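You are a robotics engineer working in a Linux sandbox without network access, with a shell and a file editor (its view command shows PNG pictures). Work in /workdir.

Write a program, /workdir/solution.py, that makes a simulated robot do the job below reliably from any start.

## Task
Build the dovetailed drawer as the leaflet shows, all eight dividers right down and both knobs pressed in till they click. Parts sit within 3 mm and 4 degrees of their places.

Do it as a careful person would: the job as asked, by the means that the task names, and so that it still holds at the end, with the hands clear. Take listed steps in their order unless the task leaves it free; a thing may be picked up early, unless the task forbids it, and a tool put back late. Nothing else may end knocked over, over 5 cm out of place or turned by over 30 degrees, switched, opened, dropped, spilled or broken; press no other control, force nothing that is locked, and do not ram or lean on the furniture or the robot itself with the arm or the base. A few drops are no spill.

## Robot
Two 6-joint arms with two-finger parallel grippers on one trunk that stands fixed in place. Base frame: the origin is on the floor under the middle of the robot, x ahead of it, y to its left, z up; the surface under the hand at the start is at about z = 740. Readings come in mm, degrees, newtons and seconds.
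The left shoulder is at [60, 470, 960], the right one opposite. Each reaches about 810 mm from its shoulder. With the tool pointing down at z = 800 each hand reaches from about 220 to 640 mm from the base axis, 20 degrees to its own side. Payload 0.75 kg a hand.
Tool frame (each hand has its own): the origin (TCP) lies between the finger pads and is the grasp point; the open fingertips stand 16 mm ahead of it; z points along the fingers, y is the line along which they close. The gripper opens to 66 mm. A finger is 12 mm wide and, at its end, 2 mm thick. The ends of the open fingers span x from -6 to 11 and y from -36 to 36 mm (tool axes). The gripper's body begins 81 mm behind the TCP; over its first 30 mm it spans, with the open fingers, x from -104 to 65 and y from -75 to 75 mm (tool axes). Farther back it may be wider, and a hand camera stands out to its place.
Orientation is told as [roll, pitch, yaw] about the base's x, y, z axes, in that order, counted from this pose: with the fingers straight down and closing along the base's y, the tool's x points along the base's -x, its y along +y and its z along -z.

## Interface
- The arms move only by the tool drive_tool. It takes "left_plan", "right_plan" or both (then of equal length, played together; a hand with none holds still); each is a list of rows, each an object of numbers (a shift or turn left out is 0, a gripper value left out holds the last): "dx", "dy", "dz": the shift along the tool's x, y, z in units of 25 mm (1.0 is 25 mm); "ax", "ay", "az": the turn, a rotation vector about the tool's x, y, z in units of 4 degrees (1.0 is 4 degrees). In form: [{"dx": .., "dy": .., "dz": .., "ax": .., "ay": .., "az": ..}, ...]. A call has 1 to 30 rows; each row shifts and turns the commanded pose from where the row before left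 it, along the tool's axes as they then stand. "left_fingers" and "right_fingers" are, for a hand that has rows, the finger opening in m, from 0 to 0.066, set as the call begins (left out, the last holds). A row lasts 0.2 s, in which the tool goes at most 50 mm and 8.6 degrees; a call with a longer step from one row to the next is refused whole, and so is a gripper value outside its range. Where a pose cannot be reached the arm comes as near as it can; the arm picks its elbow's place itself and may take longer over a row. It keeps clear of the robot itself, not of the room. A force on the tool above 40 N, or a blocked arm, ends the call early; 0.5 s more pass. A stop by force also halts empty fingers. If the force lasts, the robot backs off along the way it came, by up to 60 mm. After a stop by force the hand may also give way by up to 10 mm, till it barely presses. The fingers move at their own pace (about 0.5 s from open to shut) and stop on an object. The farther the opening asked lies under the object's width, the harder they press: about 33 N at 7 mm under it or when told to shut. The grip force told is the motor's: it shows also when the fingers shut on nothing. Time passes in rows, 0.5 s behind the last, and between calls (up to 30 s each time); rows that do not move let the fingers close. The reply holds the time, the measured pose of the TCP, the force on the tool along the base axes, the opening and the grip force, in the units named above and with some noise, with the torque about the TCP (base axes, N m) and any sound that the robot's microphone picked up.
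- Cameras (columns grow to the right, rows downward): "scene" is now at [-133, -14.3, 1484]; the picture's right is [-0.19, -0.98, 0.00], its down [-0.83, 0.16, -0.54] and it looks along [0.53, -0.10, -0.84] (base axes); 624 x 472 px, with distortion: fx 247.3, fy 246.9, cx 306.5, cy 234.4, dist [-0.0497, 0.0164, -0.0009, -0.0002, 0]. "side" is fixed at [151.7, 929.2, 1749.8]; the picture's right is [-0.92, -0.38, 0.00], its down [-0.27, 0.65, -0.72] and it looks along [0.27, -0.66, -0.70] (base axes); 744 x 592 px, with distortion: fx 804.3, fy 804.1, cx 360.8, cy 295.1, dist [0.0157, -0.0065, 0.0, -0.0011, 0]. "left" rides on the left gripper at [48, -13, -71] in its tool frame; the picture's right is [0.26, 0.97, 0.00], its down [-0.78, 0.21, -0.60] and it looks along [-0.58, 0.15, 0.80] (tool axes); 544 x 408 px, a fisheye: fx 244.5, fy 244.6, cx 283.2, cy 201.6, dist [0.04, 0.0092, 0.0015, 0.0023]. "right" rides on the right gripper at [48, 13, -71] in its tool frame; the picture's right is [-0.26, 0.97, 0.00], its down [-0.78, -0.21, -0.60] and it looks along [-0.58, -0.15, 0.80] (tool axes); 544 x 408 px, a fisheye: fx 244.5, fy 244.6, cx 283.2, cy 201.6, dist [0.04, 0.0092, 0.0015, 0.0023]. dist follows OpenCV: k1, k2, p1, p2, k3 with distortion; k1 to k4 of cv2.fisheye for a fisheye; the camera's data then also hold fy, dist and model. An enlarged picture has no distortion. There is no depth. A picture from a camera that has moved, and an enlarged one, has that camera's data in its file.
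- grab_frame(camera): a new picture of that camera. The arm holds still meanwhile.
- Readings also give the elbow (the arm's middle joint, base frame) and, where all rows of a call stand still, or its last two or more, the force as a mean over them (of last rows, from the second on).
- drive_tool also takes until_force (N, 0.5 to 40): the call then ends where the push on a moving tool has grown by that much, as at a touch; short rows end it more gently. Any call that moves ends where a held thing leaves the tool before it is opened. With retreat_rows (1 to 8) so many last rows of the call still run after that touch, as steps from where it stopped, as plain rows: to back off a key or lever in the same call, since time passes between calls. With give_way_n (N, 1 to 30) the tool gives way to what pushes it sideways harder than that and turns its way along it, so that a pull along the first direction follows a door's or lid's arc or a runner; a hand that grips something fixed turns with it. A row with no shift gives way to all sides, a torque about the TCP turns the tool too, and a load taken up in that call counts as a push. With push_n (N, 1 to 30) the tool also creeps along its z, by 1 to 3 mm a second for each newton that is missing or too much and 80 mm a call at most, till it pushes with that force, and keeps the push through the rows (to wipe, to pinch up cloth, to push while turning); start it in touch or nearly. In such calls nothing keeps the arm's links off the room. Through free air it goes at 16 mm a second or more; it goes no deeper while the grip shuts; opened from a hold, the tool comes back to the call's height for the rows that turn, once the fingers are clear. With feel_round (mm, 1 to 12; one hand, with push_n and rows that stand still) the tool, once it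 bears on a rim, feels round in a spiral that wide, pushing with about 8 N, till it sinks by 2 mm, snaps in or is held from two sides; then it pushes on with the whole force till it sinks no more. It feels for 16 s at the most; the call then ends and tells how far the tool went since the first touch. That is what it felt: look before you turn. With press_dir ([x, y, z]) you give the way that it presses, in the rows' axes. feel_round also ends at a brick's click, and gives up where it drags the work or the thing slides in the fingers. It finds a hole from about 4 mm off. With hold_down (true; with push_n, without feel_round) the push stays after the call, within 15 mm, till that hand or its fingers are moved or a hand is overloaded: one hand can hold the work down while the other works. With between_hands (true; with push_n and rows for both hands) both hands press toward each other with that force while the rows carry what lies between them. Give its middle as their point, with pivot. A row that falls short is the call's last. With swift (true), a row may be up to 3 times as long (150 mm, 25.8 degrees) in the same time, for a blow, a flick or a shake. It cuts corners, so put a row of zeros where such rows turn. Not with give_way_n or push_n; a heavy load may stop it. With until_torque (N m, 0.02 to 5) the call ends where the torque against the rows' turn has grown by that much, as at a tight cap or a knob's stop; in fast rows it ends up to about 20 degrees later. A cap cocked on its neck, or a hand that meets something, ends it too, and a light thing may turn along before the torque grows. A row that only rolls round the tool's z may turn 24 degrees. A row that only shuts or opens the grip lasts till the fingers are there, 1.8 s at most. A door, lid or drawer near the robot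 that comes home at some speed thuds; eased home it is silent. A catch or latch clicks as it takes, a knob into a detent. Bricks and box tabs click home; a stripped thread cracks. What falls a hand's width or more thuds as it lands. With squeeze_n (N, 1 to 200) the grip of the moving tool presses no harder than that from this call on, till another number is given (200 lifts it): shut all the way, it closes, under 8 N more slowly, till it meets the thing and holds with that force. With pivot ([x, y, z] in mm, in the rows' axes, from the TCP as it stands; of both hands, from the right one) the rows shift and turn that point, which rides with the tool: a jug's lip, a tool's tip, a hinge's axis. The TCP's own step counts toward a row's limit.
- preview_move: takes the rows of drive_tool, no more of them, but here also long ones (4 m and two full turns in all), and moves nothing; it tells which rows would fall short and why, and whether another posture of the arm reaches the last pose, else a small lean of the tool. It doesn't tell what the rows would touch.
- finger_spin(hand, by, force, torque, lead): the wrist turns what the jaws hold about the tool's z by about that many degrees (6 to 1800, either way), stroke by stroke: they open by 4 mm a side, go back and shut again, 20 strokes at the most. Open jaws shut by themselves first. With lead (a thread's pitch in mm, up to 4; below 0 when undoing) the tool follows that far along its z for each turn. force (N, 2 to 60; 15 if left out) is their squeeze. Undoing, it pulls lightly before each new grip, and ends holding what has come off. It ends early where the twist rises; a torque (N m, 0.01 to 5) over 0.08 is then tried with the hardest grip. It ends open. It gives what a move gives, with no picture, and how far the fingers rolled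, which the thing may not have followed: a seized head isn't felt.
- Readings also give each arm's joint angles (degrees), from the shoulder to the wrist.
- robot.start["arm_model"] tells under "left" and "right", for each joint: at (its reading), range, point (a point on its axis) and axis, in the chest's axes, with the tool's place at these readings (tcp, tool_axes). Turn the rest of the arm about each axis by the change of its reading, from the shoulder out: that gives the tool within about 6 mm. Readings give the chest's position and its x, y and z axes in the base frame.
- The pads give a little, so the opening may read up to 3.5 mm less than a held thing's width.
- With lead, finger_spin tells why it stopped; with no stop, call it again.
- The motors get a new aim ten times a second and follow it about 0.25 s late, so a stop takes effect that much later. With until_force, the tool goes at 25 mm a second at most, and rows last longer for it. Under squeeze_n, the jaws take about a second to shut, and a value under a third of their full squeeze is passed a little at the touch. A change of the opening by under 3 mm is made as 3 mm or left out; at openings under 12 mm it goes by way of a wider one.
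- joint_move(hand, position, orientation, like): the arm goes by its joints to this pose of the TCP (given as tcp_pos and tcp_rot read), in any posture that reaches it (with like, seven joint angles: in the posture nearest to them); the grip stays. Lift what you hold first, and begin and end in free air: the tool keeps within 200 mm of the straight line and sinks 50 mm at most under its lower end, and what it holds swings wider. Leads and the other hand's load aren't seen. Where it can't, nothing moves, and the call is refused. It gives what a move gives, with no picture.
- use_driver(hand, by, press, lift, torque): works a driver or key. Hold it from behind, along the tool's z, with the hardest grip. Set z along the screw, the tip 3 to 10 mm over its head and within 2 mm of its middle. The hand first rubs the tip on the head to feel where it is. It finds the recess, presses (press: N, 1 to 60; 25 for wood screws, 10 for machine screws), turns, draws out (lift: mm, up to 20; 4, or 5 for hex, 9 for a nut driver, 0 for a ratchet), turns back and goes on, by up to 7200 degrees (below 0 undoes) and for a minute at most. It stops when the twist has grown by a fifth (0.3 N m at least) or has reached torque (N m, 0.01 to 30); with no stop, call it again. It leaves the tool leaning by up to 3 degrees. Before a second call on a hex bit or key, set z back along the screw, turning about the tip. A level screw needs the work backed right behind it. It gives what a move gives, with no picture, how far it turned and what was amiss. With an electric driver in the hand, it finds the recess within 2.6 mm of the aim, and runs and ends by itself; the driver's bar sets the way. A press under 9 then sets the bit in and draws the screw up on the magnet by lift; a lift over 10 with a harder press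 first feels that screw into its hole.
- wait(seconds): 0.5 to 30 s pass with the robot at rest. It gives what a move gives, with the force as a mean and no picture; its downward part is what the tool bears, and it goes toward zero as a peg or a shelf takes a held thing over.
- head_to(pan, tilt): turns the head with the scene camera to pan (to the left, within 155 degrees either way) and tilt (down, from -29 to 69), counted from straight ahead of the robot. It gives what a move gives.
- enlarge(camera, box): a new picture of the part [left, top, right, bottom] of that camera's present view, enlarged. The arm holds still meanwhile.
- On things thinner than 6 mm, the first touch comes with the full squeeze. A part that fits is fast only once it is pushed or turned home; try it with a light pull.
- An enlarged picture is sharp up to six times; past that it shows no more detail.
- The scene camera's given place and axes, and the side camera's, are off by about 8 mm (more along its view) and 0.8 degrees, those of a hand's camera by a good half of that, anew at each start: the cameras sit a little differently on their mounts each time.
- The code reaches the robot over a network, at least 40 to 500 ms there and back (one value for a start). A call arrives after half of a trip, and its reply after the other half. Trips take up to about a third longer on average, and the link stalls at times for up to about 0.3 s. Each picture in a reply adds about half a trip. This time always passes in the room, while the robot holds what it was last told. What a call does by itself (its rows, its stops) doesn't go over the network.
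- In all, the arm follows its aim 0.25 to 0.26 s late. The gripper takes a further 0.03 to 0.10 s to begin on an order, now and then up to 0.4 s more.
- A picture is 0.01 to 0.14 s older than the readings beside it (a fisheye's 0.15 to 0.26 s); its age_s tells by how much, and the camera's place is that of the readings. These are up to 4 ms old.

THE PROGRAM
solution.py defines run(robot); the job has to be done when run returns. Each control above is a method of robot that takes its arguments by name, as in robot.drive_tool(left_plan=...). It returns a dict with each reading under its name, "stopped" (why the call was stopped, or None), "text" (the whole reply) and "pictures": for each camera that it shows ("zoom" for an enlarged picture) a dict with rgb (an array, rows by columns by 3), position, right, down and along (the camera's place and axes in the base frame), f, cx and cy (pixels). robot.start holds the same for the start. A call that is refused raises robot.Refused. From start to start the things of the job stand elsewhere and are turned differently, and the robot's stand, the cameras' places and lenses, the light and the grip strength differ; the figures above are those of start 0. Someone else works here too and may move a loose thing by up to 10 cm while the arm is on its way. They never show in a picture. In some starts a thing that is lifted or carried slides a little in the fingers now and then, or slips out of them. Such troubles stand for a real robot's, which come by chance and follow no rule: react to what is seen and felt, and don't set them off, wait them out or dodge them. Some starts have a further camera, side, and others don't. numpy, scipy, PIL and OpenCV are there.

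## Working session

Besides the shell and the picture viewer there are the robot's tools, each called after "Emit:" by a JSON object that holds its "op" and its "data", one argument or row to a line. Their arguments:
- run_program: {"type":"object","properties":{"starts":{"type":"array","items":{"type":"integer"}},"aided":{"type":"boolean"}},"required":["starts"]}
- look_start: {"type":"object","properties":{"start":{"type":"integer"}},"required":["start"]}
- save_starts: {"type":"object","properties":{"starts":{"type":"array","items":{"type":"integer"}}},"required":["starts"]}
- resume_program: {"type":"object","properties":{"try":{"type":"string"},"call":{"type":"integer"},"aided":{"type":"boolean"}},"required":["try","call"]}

Start 0 reads:
t: 0.0
left_tcp_pos: [267.0, 114.1, 1077.2]
left_tcp_rot: [0.5, 0.3, -0.2]
left_contact_force: [-0.5, 0.3, -0.2]
left_ft_torque: [-0.03, -0.01, -0.01]
left_width: 65.9
left_finger_force: 0.2
left_joint angles: [59.8, 11.0, 0.0, 72.6, 0.1, 97.1, 59.6]
left_elbow: [118.2, 370.0, 1243.0]
right_tcp_pos: [356.0, -219.0, 1043.0]
right_tcp_rot: [-0.3, 0.5, 0.0]
right_contact_force: [0.2, 0.5, -0.4]
right_ft_torque: [0.04, 0.01, -0.02]
right_width: 65.9
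right_finger_force: 0.1
right_joint angles: [40.2, 5.9, 0.0, 85.9, 0.2, 88.8, 40.2]
right_elbow: [129.1, -412.2, 1252.1]
chest position: [-0.1, 0.0, 959.9]
chest axes: [[1.0, -0.0002, 0.0], [0.0002, 1.0, 0.0], [0.0, 0.0, 1.0]]
head pan, tilt: [-11.0, 57.3]
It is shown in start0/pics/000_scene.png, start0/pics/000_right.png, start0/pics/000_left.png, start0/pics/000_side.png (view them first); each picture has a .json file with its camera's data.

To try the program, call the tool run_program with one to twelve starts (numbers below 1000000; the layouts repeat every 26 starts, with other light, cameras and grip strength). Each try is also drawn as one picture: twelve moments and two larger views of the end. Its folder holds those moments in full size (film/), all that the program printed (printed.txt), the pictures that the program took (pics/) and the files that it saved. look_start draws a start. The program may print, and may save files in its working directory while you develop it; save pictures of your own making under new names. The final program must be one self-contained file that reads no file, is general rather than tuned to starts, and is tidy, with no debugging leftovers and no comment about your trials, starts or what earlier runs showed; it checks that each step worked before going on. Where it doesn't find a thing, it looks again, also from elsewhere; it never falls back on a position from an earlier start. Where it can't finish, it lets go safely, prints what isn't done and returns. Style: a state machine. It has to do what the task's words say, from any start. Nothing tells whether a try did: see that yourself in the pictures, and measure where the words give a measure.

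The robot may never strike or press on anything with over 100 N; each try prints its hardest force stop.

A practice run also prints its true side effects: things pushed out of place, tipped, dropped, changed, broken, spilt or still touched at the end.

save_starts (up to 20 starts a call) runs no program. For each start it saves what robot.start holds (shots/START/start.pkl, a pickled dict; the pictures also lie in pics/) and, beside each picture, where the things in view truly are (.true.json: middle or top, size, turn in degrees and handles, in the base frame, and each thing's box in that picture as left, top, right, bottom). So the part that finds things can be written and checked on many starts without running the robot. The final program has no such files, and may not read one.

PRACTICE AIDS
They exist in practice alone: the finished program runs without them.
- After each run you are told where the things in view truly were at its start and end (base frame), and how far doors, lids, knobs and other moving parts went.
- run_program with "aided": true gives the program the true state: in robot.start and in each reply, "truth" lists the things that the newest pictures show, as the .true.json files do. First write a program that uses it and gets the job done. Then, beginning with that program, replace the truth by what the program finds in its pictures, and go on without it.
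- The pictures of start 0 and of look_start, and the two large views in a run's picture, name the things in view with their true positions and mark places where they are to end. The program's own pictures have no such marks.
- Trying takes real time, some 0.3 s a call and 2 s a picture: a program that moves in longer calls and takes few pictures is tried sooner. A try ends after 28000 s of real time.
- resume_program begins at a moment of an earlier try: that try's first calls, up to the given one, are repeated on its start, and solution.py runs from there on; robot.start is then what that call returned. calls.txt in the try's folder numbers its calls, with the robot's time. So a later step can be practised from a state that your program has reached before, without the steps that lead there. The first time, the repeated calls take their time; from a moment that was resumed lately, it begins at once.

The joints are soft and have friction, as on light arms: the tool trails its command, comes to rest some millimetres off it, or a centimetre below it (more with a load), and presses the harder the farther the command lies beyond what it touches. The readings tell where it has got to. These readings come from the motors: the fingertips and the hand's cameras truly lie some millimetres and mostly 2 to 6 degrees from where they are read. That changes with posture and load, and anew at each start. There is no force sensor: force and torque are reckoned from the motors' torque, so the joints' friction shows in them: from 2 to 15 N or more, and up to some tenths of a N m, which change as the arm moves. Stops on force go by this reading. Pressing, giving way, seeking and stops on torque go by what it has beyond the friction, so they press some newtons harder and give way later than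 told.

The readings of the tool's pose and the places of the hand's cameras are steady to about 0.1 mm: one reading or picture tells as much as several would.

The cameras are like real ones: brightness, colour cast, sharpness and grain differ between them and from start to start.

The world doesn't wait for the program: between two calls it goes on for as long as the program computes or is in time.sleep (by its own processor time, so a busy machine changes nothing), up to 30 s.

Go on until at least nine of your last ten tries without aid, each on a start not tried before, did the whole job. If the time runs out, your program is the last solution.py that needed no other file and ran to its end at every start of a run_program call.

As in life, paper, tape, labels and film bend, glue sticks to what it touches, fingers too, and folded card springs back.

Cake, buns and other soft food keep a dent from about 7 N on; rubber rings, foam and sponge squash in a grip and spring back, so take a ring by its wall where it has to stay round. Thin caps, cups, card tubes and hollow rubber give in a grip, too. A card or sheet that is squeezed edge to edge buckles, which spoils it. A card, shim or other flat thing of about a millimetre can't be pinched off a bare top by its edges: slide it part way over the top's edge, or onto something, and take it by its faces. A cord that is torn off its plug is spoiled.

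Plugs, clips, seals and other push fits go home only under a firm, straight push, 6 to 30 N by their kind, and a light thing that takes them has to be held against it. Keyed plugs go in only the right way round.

```bash
cd /workdir && ls -laR . | head -50 && nproc && free -g && python3 -c "import cv2, numpy, scipy; print(cv2.__version__, numpy.__version__, scipy.__version__)"
```

```text
.:
total 16
drwxr-xr-x  4 agent agent 4096 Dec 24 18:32 .
drwxr-xr-x 22 root  root  4096 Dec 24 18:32 ..
drwxr-xr-x  2 agent agent 4096 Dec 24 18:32 pics
drwxr-xr-x  3 agent agent 4096 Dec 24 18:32 start0

./pics:
total 8
drwxr-xr-x 2 agent agent 4096 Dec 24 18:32 .
drwxr-xr-x 4 agent agent 4096 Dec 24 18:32 ..

./start0:
total 12
drwxr-xr-x 3 agent agent 4096 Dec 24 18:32 .
drwxr-xr-x 4 agent agent 4096 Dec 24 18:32 ..
drwxr-xr-x 2 agent agent 4096 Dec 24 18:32 pics

./start0/pics:
total 1704
drwxr-xr-x 2 agent agent   4096 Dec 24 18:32 .
drwxr-xr-x 3 agent agent   4096 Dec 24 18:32 ..
-rw-r--r-- 1 agent agent    269 Jan  1  1970 000_left.json
-rw-r--r-- 1 agent agent 324539 Jan  1  1970 000_left.png
-rw-r--r-- 1 agent agent    272 Jan  1  1970 000_right.json
-rw-r--r-- 1 agent agent 361319 Jan  1  1970 000_right.png
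-rw-r--r-- 1 agent agent    277 Jan  1  1970 000_scene.json
-rw-r--r-- 1 agent agent 444355 Jan  1  1970 000_scene.png
-rw-r--r-- 1 agent agent    270 Jan  1  1970 000_side.json
-rw-r--r-- 1 agent agent 581092 Jan  1  1970 000_side.png
2
               total        used        free      shared  buff/cache   available
Mem:               3           0           3           0           0           3
Swap:              0           0           0
4.12.0 2.3.5 1.16.1
```

View /workdir/start0/pics/000_scene.png

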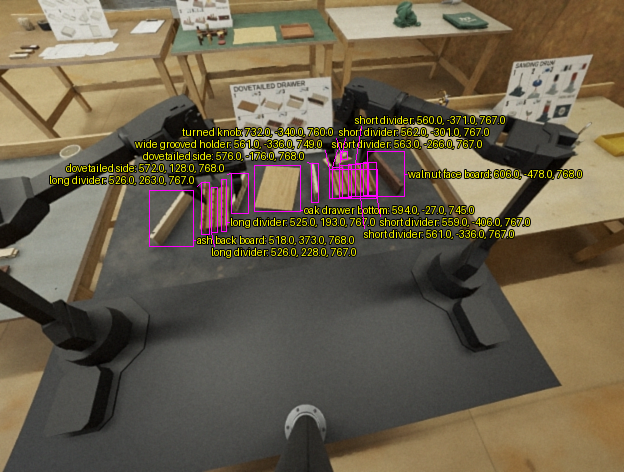

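View /workdir/start0/pics/000_side.png

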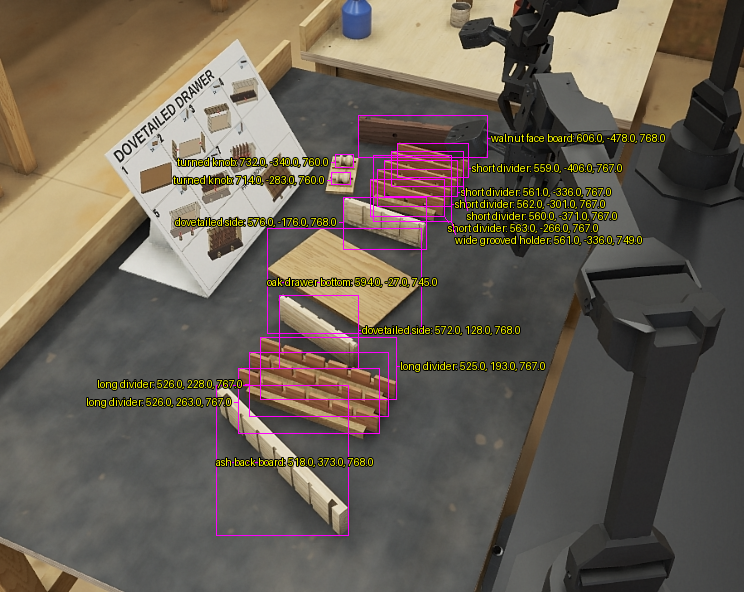

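View /workdir/start0/pics/000_left.png

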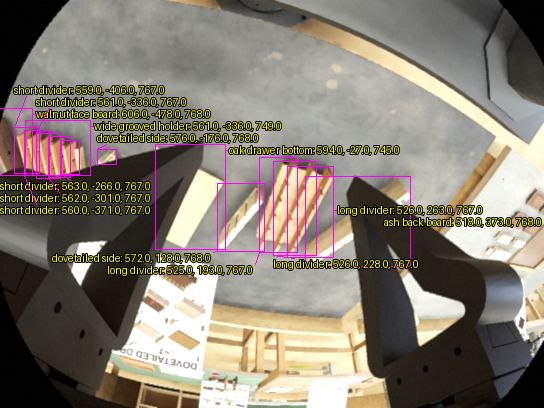

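View /workdir/start0/pics/000_right.png

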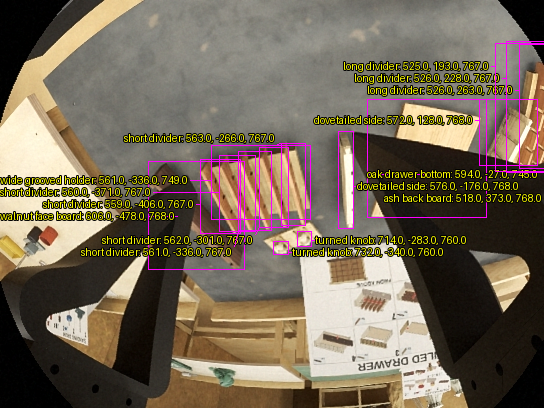

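Emit:
{"op": "save_starts", "data": {
  "starts": [0,1,2,3,4,5,6,7,8,9,10,11,12]
}}

```text
shots/0: start.pkl, pics/000_scene.true.json, pics/000_right.true.json, pics/000_left.true.json, pics/000_side.true.json
shots/1: start.pkl, pics/000_scene.true.json, pics/000_right.true.json, pics/000_left.true.json, pics/000_side.true.json
shots/2: start.pkl, pics/000_scene.true.json, pics/000_right.true.json, pics/000_left.true.json, pics/000_side.true.json
shots/3: start.pkl, pics/000_scene.true.json, pics/000_right.true.json, pics/000_left.true.json, pics/000_side.true.json
shots/4: start.pkl, pics/000_scene.true.json, pics/000_right.true.json, pics/000_left.true.json, pics/000_side.true.json
shots/5: start.pkl, pics/000_scene.true.json, pics/000_right.true.json, pics/000_left.true.json, pics/000_side.true.json
shots/6: start.pkl, pics/000_scene.true.json, pics/000_right.true.json, pics/000_left.true.json, pics/000_side.true.json
shots/7: start.pkl, pics/000_scene.true.json, pics/000_right.true.json, pics/000_left.true.json, pics/000_side.true.json
shots/8: start.pkl, pics/000_scene.true.json, pics/000_right.true.json, pics/000_left.true.json, pics/000_side.true.json
shots/9: start.pkl, pics/000_scene.true.json, pics/000_right.true.json, pics/000_left.true.json, pics/000_side.true.json
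shots/10: start.pkl, pics/000_scene.true.json, pics/000_right.true.json, pics/000_left.true.json, pics/000_side.true.json
shots/11: start.pkl, pics/000_scene.true.json, pics/000_right.true.json, pics/000_left.true.json, pics/000_side.true.json
shots/12: start.pkl, pics/000_scene.true.json, pics/000_right.true.json, pics/000_left.true.json, pics/000_side.true.json
```

```bash
cd /workdir && cat start0/pics/*.json; ls -R shots | head -40
```

```text
{"position": [219.2, 101.4, 1148.8], "right": [-0.2539, 0.9672, 0.0093], "down": [0.7794, 0.1989, 0.5942], "along": [0.5728, 0.1581, -0.8043], "f": 244.5, "cx": 283.2, "cy": 201.6, "fy": 244.6, "dist": [0.04, 0.0092, 0.0015, 0.0023], "model": "fisheye", "age_s": 0.172}{"position": [308.2, -206.4, 1113.8], "right": [0.2559, 0.9667, -0.0063], "down": [0.7809, -0.2028, 0.5908], "along": [0.5698, -0.1561, -0.8068], "f": 244.5, "cx": 283.2, "cy": 201.6, "fy": 244.6, "dist": [0.04, 0.0092, 0.0015, 0.0023], "model": "fisheye", "age_s": 0.165}{"position": [-133.0, -14.3, 1484.0], "right": [-0.1903, -0.9817, 0.0], "down": [-0.8257, 0.1601, -0.5408], "along": [0.531, -0.1029, -0.8411], "f": 247.3, "cx": 306.5, "cy": 234.4, "fy": 246.9, "dist": [-0.0497, 0.0164, -0.0009, -0.0002, 0], "model": "radial", "age_s": 0.029}{"position": [151.7, 929.2, 1749.8], "right": [-0.9242, -0.3819, 0.0], "down": [-0.2669, 0.646, -0.7152], "along": [0.2731, -0.661, -0.699], "f": 804.3, "cx": 360.8, "cy": 295.1, "fy": 804.1, "dist": [0.0157, -0.0065, 0.0, -0.0011, 0], "model": "radial", "age_s": 0.046}shots:
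0
1
10
11
12
2
3
4
5
6
7
8
9

shots/0:
pics
start.pkl

shots/0/pics:
000_left.json
000_left.png
000_left.true.json
000_right.json
000_right.png
000_right.true.json
000_scene.json
000_scene.png
000_scene.true.json
000_side.json
000_side.png
000_side.true.json

shots/1:
pics
start.pkl

shots/1/pics:
000_left.json
000_left.png
```

Emit:
{"op": "save_starts", "data": {
  "starts": [13,14,15,16,17,18,19,20,21,22,23,24,25]
}}

```text
shots/13: start.pkl, pics/000_scene.true.json, pics/000_right.true.json, pics/000_left.true.json, pics/000_side.true.json
shots/14: start.pkl, pics/000_scene.true.json, pics/000_right.true.json, pics/000_left.true.json, pics/000_side.true.json
shots/15: start.pkl, pics/000_scene.true.json, pics/000_right.true.json, pics/000_left.true.json, pics/000_side.true.json
shots/16: start.pkl, pics/000_scene.true.json, pics/000_right.true.json, pics/000_left.true.json, pics/000_side.true.json
shots/17: start.pkl, pics/000_scene.true.json, pics/000_right.true.json, pics/000_left.true.json, pics/000_side.true.json
shots/18: start.pkl, pics/000_scene.true.json, pics/000_right.true.json, pics/000_left.true.json, pics/000_side.true.json
shots/19: start.pkl, pics/000_scene.true.json, pics/000_right.true.json, pics/000_left.true.json, pics/000_side.true.json
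shots/20: start.pkl, pics/000_scene.true.json, pics/000_right.true.json, pics/000_left.true.json, pics/000_side.true.json
shots/21: start.pkl, pics/000_scene.true.json, pics/000_right.true.json, pics/000_left.true.json, pics/000_side.true.json
shots/22: start.pkl, pics/000_scene.true.json, pics/000_right.true.json, pics/000_left.true.json, pics/000_side.true.json
shots/23: start.pkl, pics/000_scene.true.json, pics/000_right.true.json, pics/000_left.true.json, pics/000_side.true.json
shots/24: start.pkl, pics/000_scene.true.json, pics/000_right.true.json, pics/000_left.true.json, pics/000_side.true.json
shots/25: start.pkl, pics/000_scene.true.json, pics/000_right.true.json, pics/000_left.true.json, pics/000_side.true.json
```

```bash
cd /workdir && cat shots/0/pics/000_side.true.json; echo; python3 -c "
import pickle
d=pickle.load(open('shots/0/start.pkl','rb'))
for k,v in d.items():
    if k=='pictures':
        for c,p in v.items(): print(c,{a:(b if a!='rgb' else b.shape) for a,b in p.items()})
    else: print(k,':',v)
"
```

```text
{"time_s": 0.0, "things": [{"name": "oak drawer bottom", "centre": [594.0, -27.0, 745.0], "size": [240.0, 150.0, 11.0], "yaw": -17.0, "tilt": 0, "foot_top_z": [740.0, 751.0], "box": [267, 228, 421, 333]}, {"name": "dovetailed side", "centre": [572.0, 128.0, 768.0], "size": [12.0, 168.0, 56.0], "yaw": -108.0, "tilt": 0, "foot_top_z": [740.0, 796.0], "box": [279, 295, 358, 368]}, {"name": "dovetailed side", "centre": [576.0, -176.0, 768.0], "size": [12.0, 168.0, 56.0], "yaw": 85.0, "tilt": 0, "foot_top_z": [740.0, 796.0], "box": [343, 197, 426, 249]}, {"name": "ash back board", "centre": [518.0, 373.0, 768.0], "size": [280.0, 16.0, 56.0], "yaw": -25.0, "tilt": 0, "foot_top_z": [740.0, 796.0], "box": [216, 385, 348, 535]}, {"name": "walnut face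 board", "centre": [606.0, -478.0, 768.0], "size": [280.0, 56.0, 18.0], "yaw": -169.0, "tilt": 90, "foot_top_z": [740.0, 796.0], "box": [358, 115, 487, 157]}, {"name": "long divider", "centre": [526.0, 263.0, 767.0], "size": [235.0, 6.0, 38.0], "yaw": 0.0, "tilt": 0, "foot_top_z": [748.0, 786.0], "box": [238, 368, 379, 433]}, {"name": "long divider", "centre": [526.0, 228.0, 767.0], "size": [235.0, 6.0, 38.0], "yaw": 0.0, "tilt": 0, "foot_top_z": [748.0, 786.0], "box": [249, 352, 388, 416]}, {"name": "long divider", "centre": [525.0, 193.0, 767.0], "size": [235.0, 6.0, 38.0], "yaw": 0.0, "tilt": 0, "foot_top_z": [748.0, 786.0], "box": [260, 337, 396, 399]}, {"name": "short divider", "centre": [563.0, -266.0, 767.0], "size": [156.0, 6.0, 38.0], "yaw": -2.0, "tilt": 0, "foot_top_z": [748.0, 786.0], "box": [370, 179, 444, 216]}, {"name": "short divider", "centre": [562.0, -301.0, 767.0], "size": [156.0, 6.0, 38.0], "yaw": -2.0, "tilt": 0, "foot_top_z": [748.0, 786.0], "box": [377, 169, 451, 206]}, {"name": "short divider", "centre": [561.0, -336.0, 767.0], "size": [156.0, 6.0, 38.0], "yaw": -2.0, "tilt": 0, "foot_top_z": [748.0, 786.0], "box": [384, 160, 457, 196]}, {"name": "short divider", "centre": [560.0, -371.0, 767.0], "size": [156.0, 6.0, 38.0], "yaw": -2.0, "tilt": 0, "foot_top_z": [748.0, 786.0], "box": [391, 151, 463, 186]}, {"name": "short divider", "centre": [559.0, -406.0, 767.0], "size": [156.0, 6.0, 38.0], "yaw": -2.0, "tilt": 0, "foot_top_z": [748.0, 786.0], "box": [397, 143, 468, 177]}, {"name": "turned knob", "centre": [714.0, -283.0, 760.0], "size": [24.0, 23.0, 37.0], "yaw": -72.0, "tilt": 90, "foot_top_z": [748.0, 771.0], "box": [331, 172, 350, 184]}, {"name": "turned knob", "centre": [732.0, -340.0, 760.0], "size": [24.0, 23.0, 37.0], "yaw": -72.0, "tilt":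 90, "foot_top_z": [748.0, 771.0], "box": [335, 154, 353, 167]}, {"name": "wide grooved holder", "centre": [561.0, -336.0, 749.0], "size": [172.0, 130.0, 18.0], "yaw": -92.0, "tilt": 0, "foot_top_z": [740.0, 758.0], "box": [373, 155, 451, 221]}]}
stopped : None
text : t: 0.0
left_tcp_pos: [267.0, 114.1, 1077.2]
left_tcp_rot: [0.5, 0.3, -0.2]
left_contact_force: [-0.5, 0.3, -0.2]
left_ft_torque: [-0.03, -0.01, -0.01]
left_width: 65.9
left_finger_force: 0.2
left_joint angles: [59.8, 11.0, 0.0, 72.6, 0.1, 97.1, 59.6]
left_elbow: [118.2, 370.0, 1243.0]
right_tcp_pos: [356.0, -219.0, 1043.0]
right_tcp_rot: [-0.3, 0.5, 0.0]
right_contact_force: [0.2, 0.5, -0.4]
right_ft_torque: [0.04, 0.01, -0.02]
right_width: 65.9
right_finger_force: 0.1
right_joint angles: [40.2, 5.9, 0.0, 85.9, 0.2, 88.8, 40.2]
right_elbow: [129.1, -412.2, 1252.1]
chest position: [-0.1, 0.0, 959.9]
chest axes: [[1.0, -0.0002, 0.0], [0.0002, 1.0, 0.0], [0.0, 0.0, 1.0]]
head pan, tilt: [-11.0, 57.3]
t : 0.0
left_tcp_pos : [267.0, 114.1, 1077.2]
left_tcp_rot : [0.5, 0.3, -0.2]
left_contact_force : [-0.5, 0.3, -0.2]
left_ft_torque : [-0.03, -0.01, -0.01]
left_width : 65.9
left_finger_force : 0.2
left_joint angles : [59.8, 11.0, 0.0, 72.6, 0.1, 97.1, 59.6]
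left_elbow : [118.2, 370.0, 1243.0]
right_tcp_pos : [356.0, -219.0, 1043.0]
right_tcp_rot : [-0.3, 0.5, 0.0]
right_contact_force : [0.2, 0.5, -0.4]
right_ft_torque : [0.04, 0.01, -0.02]
right_width : 65.9
right_finger_force : 0.1
right_joint angles : [40.2, 5.9, 0.0, 85.9, 0.2, 88.8, 40.2]
right_elbow : [129.1, -412.2, 1252.1]
chest position : [-0.1, 0.0, 959.9]
chest axes : [[1.0, -0.0002, 0.0], [0.0002, 1.0, 0.0], [0.0, 0.0, 1.0]]
head pan, tilt : [-11.0, 57.3]
scene {'position': array([-133. ,  -14.3, 1484. ]), 'right': array([-0.1903, -0.9817,  0.    ]), 'down': array([-0.8257,  0.1601, -0.5408]), 'along': array([ 0.531 , -0.1029, -0.8411]), 'f': 247.3, 'cx': 306.5, 'cy': 234.4, 'fy': 246.9, 'dist': array([-0.0497,  0.0164, -0.0009, -0.0002,  0.    ]), 'model': 'radial', 'age_s': 0.029, 'rgb': (472, 624, 3)}
right {'position': array([ 308.2, -206.4, 1113.8]), 'right': array([ 0.2559,  0.9667, -0.0063]), 'down': array([ 0.7809, -0.2028,  0.5908]), 'along': array([ 0.5698, -0.1561, -0.8068]), 'f': 244.5, 'cx': 283.2, 'cy': 201.6, 'fy': 244.6, 'dist': array([0.04  , 0.0092, 0.0015, 0.0023]), 'model': 'fisheye', 'age_s': 0.165, 'rgb': (408, 544, 3)}
left {'position': array([ 219.2,  101.4, 1148.8]), 'right': array([-0.2539,  0.9672,  0.0093]), 'down': array([0.7794, 0.1989, 0.5942]), 'along': array([ 0.5728,  0.1581, -0.8043]), 'f': 244.5, 'cx': 283.2, 'cy': 201.6, 'fy': 244.6, 'dist': array([0.04  , 0.0092, 0.0015, 0.0023]), 'model': 'fisheye', 'age_s': 0.172, 'rgb': (408, 544, 3)}
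side {'position': array([ 151.7,  929.2, 1749.8]), 'right': array([-0.9242, -0.3819,  0.    ]), 'down': array([-0.2669,  0.646 , -0.7152]), 'along': array([ 0.2731, -0.661 , -0.699 ]), 'f': 804.3, 'cx': 360.8, 'cy': 295.1, 'fy': 804.1, 'dist': array([ 0.0157, -0.0065,  0.    , -0.0011,  0.    ]), 'model': 'radial', 'age_s': 0.046, 'rgb': (592, 744, 3)}
arm_model : {'left': {'at': [59.79, 10.98, 0.0, 72.55, 0.1, 97.06, 59.59], 'range': [[-175.0, 175.0], [-104.0, 70.0], [0.0, 0.0], [2.0, 178.0], [-175.0, 175.0], [-105.0, 126.0], [-175.0, 175.0]], 'point': [[60.0, 470.0, -48.1], [60.0, 470.0, 0.0], [60.0, 470.0, 0.0], [118.2, 370.1, 283.2], [218.2, 198.4, 305.7], [268.2, 112.5, 316.9], [267.5, 113.3, 212.2]], 'axis': [[0.0, 0.0, -1.0], [0.8642, 0.5032, 0.0], [0.0, 0.0, 0.0], [0.8642, 0.5032, 0.0], [-0.5, 0.8587, -0.1126], [0.8642, 0.5031, -0.0017], [0.0067, -0.0081, 0.9999]], 'slides': [False, False, False, False, False, False, False], 'tcp': [266.9, 114.1, 117.2], 'tool_axes': [[-1.0, 0.0028, 0.0059], [0.0028, 1.0, 0.0081], [-0.0059, 0.0081, -1.0]]}, 'right': {'at': [40.23, 5.91, 0.0, 85.92, 0.17, 88.76, 40.21], 'range': [[-175.0, 175.0], [-104.0, 70.0], [0.0, 0.0], [2.0, 178.0], [-175.0, 175.0], [-105.0, 126.0], [-175.0, 175.0]], 'point': [[60.0, -470.0, -48.0], [60.0, -470.0, 0.0], [60.0, -470.0, 0.0], [128.8, -411.8, 292.3], [281.4, -282.7, 285.9], [357.7, -218.1, 282.7], [356.7, -218.6, 178.0]], 'axis': [[0.0, 0.0, 1.0], [-0.6459, 0.7634, 0.0], [0.0, 0.0, 0.0], [-0.6459, 0.7634, 0.0], [0.7631, 0.6455, -0.0319], [-0.6458, 0.7635, 0.003], [-0.0098, -0.0044, -0.9999]], 'slides': [False, False, False, False, False, False, False], 'tcp': [355.8, -219.0, 83.0], 'tool_axes': [[-1.0, 0.0005, 0.009], [0.0004, 1.0, -0.0044], [-0.009, -0.0044, -1.0]]}}
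```

```bash
cd /workdir && cat > solution.py <<'EOF'
import numpy as np
from PIL import Image
def run(robot):
    def z(cam, box, name):
        r = robot.enlarge(camera=cam, box=box)
        p = r["pictures"]["zoom"]
        print(name, {k:(v if k!='rgb' else v.shape) for k,v in p.items()})
        Image.fromarray(p["rgb"]).save(name+".png")
    z("scene",[225,70,340,160],"z_leaf")
    z("scene",[228,75,285,120],"z_leaf1")
    z("side",[100,35,330,300],"z_leaf_side")
    z("side",[200,280,410,540],"z_left")
    z("side",[320,105,500,260],"z_right")
    z("side",[260,210,430,380],"z_mid")
    z("scene",[140,150,260,250],"z_s1")
    z("scene",[240,140,420,230],"z_s2")
    z("right",[290,230,420,390],"z_r1")
    z("right",[170,120,370,280],"z_r2")
EOF
```

```text
(no output)
```

Emit:
{"op": "run_program", "data": {
  "starts": [0],
  "aided": true
}}

```text
start 0: the program ran to its end; ended at 6 s after 10 calls; force stops 0; side effects: none; picture: runs/003_start0/film.png
truly, at the start (base frame, mm): oak drawer bottom middle [594.0, -27.0, 745.0], turned -17.0 degrees; dovetailed side middle [572.0, 128.0, 768.0], turned -108.0 degrees; dovetailed side middle [576.0, -176.0, 768.0], turned 85.0 degrees; ash back board middle [518.0, 373.0, 768.0], turned -25.0 degrees; walnut face board middle [606.0, -478.0, 768.0], turned -169.0 degrees; long divider middle [526.0, 263.0, 767.0], turned 0.0 degrees; long divider middle [526.0, 228.0, 767.0], turned 0.0 degrees; long divider middle [525.0, 193.0, 767.0], turned 0.0 degrees; short divider middle [563.0, -266.0, 767.0], turned -2.0 degrees; short divider middle [562.0, -301.0, 767.0], turned -2.0 degrees; short divider middle [561.0, -336.0, 767.0], turned -2.0 degrees; short divider middle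 [560.0, -371.0, 767.0], turned -2.0 degrees; short divider middle [559.0, -406.0, 767.0], turned -2.0 degrees; turned knob middle [714.0, -283.0, 760.0], turned -72.0 degrees; turned knob middle [732.0, -340.0, 760.0], turned -72.0 degrees; wide grooved holder middle [561.0, -336.0, 749.0], turned -92.0 degrees
truly, at the end (base frame, mm): oak drawer bottom middle [594.0, -27.0, 745.0], turned -17.0 degrees; dovetailed side middle [572.0, 128.0, 768.0], turned -108.0 degrees; dovetailed side middle [576.0, -176.0, 768.0], turned 85.0 degrees; ash back board middle [518.0, 373.0, 768.0], turned -25.0 degrees; walnut face board middle [606.0, -478.0, 768.0], turned -169.0 degrees; long divider middle [526.0, 263.0, 767.0], turned 0.0 degrees; long divider middle [526.0, 228.0, 767.0], turned 0.0 degrees; long divider middle [525.0, 193.0, 767.0], turned 0.0 degrees; short divider middle [563.0, -266.0, 767.0], turned -2.0 degrees; short divider middle [562.0, -301.0, 767.0], turned -2.0 degrees; short divider middle [561.0, -336.0, 767.0], turned -2.0 degrees; short divider middle [560.0, -371.0, 767.0], turned -2.0 degrees; short divider middle [559.0, -406.0, 767.0], turned -2.0 degrees; turned knob middle [714.0, -283.0, 760.0], turned -72.0 degrees; turned knob middle [732.0, -340.0, 760.0], turned -72.0 degrees; wide grooved holder middle [561.0, -336.0, 749.0], turned -92.0 degrees
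0.5408]), 'along': array([ 0.531 , -0.1028, -0.8411]), 'f': 1247.0, 'cx': 435.7, 'cy': 848.3, 'age_s': 0.052, 'rgb': (471, 624, 3)}
z_leaf1 {'position': array([-133. ,  -14.3, 1484. ]), 'right': array([-0.1901, -0.9818,  0.    ]), 'down': array([-0.8258,  0.1599, -0.5408]), 'along': array([ 0.531 , -0.1028, -0.8411]), 'f': 2462.9, 'cx': 818.9, 'cy': 1622.5, 'age_s': 0.034, 'rgb': (471, 624, 3)}
z_leaf_side {'position': array([ 151.7,  929.2, 1749.8]), 'right': array([-0.9242, -0.3819,  0.    ]), 'down': array([-0.2669,  0.646 , -0.7152]), 'along': array([ 0.2731, -0.661 , -0.699 ]), 'f': 1793.2, 'cx': 696.1, 'cy': 579.1, 'age_s': 0.049, 'rgb': (590, 744, 3)}
z_left {'position': array([ 151.7,  929.2, 1749.8]), 'right': array([-0.9242, -0.3819,  0.    ]), 'down': array([-0.2669,  0.646 , -0.7152]), 'along': array([ 0.2731, -0.661 , -0.699 ]), 'f': 1827.0, 'cx': 498.3, 'cy': 34.3, 'age_s': 0.05, 'rgb': (590, 744, 3)}
z_right {'position': array([ 151.7,  929.2, 1749.8]), 'right': array([-0.9242, -0.3819,  0.    ]), 'down': array([-0.2669,  0.646 , -0.7152]), 'along': array([ 0.2731, -0.661 , -0.699 ]), 'f': 3062.7, 'cx': 184.5, 'cy': 723.5, 'age_s': 0.042, 'rgb': (590, 744, 3)}
z_mid {'position': array([ 151.7,  929.2, 1749.8]), 'right': array([-0.9242, -0.3819,  0.    ]), 'down': array([-0.2669,  0.646 , -0.7152]), 'along': array([ 0.2731, -0.661 , -0.699 ]), 'f': 2791.5, 'cx': 426.6, 'cy': 295.3, 'age_s': 0.04, 'rgb': (590, 744, 3)}
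z_s1 {'position': array([-133. ,  -14.3, 1484. ]), 'right': array([-0.1901, -0.9818,  0.    ]), 'down': array([-0.8258,  0.1599, -0.5408]), 'along': array([ 0.531 , -0.1028, -0.8411]), 'f': 1136.9, 'cx': 810.5, 'cy': 397.1, 'age_s': 0.026, 'rgb': (471, 624, 3)}
z_s2 {'position': array([-133. ,  -14.3, 1484. ]), 'right': array([-0.1901, -0.9818,  0.    ]), 'down': array([-0.8258,  0.1599, -0.5408]), 'along': array([ 0.531 , -0.1028, -0.8411]), 'f': 846.1, 'cx': 229.5, 'cy': 407.2, 'age_s': 0.041, 'rgb': (471, 624, 3)}
z_r1 {'position': array([ 308.2, -206.1, 1114. ]), 'right': array([ 0.2565,  0.9666, -0.0052]), 'down': array([ 0.7819, -0.2043,  0.5889]), 'along': array([ 0.5682, -0.1551, -0.8082]), 'f': 583.4, 'cx': 41.3, 'cy': -68.3, 'age_s': 0.194, 'rgb': (544, 544, 3)}
z_r2 {'position': array([ 308.3, -206.1, 1113.9]), 'right': array([ 0.2565,  0.9666, -0.0052]), 'down': array([ 0.7819, -0.2044,  0.5889]), 'along': array([ 0.5681, -0.1552, -0.8082]), 'f': 608.6, 'cx': 311.5, 'cy': 276.4, 'age_s': 0.183, 'rgb': (544, 544, 3)}
```

```bash
cd /workdir && ls -R runs/003_start0; cat runs/003_start0/calls.txt; ls
```

```text
runs/003_start0:
calls.txt
film
film.png
pics
printed.txt
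solution.py
z_leaf.png
z_leaf1.png
z_leaf_side.png
z_left.png
z_mid.png
z_r1.png
z_r2.png
z_right.png
z_s1.png
z_s2.png

runs/003_start0/film:
00_0s.png
01_0s.png
02_0s.png
03_5s.png
04_5s.png
05_5s.png
06_5s.png
07_5s.png
08_5s.png
09_6s.png
10_6s.png
11_6s.png

runs/003_start0/pics:
000_left.json
000_left.png
000_right.json
000_right.png
000_scene.json
000_scene.png
000_side.json
000_side.png
001_zoom.json
001_zoom.png
002_zoom.json
002_zoom.png
003_zoom.json
003_zoom.png
004_zoom.json
004_zoom.png
005_zoom.json
005_zoom.png
006_zoom.json
006_zoom.png
007_zoom.json
007_zoom.png
008_zoom.json
008_zoom.png
009_zoom.json
009_zoom.png
011_zoom.json
011_zoom.png
1 0.2 s enlarge
2 0.8 s enlarge
3 1.4 s enlarge
4 2.1 s enlarge
5 2.8 s enlarge
6 3.5 s enlarge
7 4.1 s enlarge
8 4.8 s enlarge
9 5.4 s enlarge
10 6.0 s enlarge
pics
runs
shots
solution.py
start0
```

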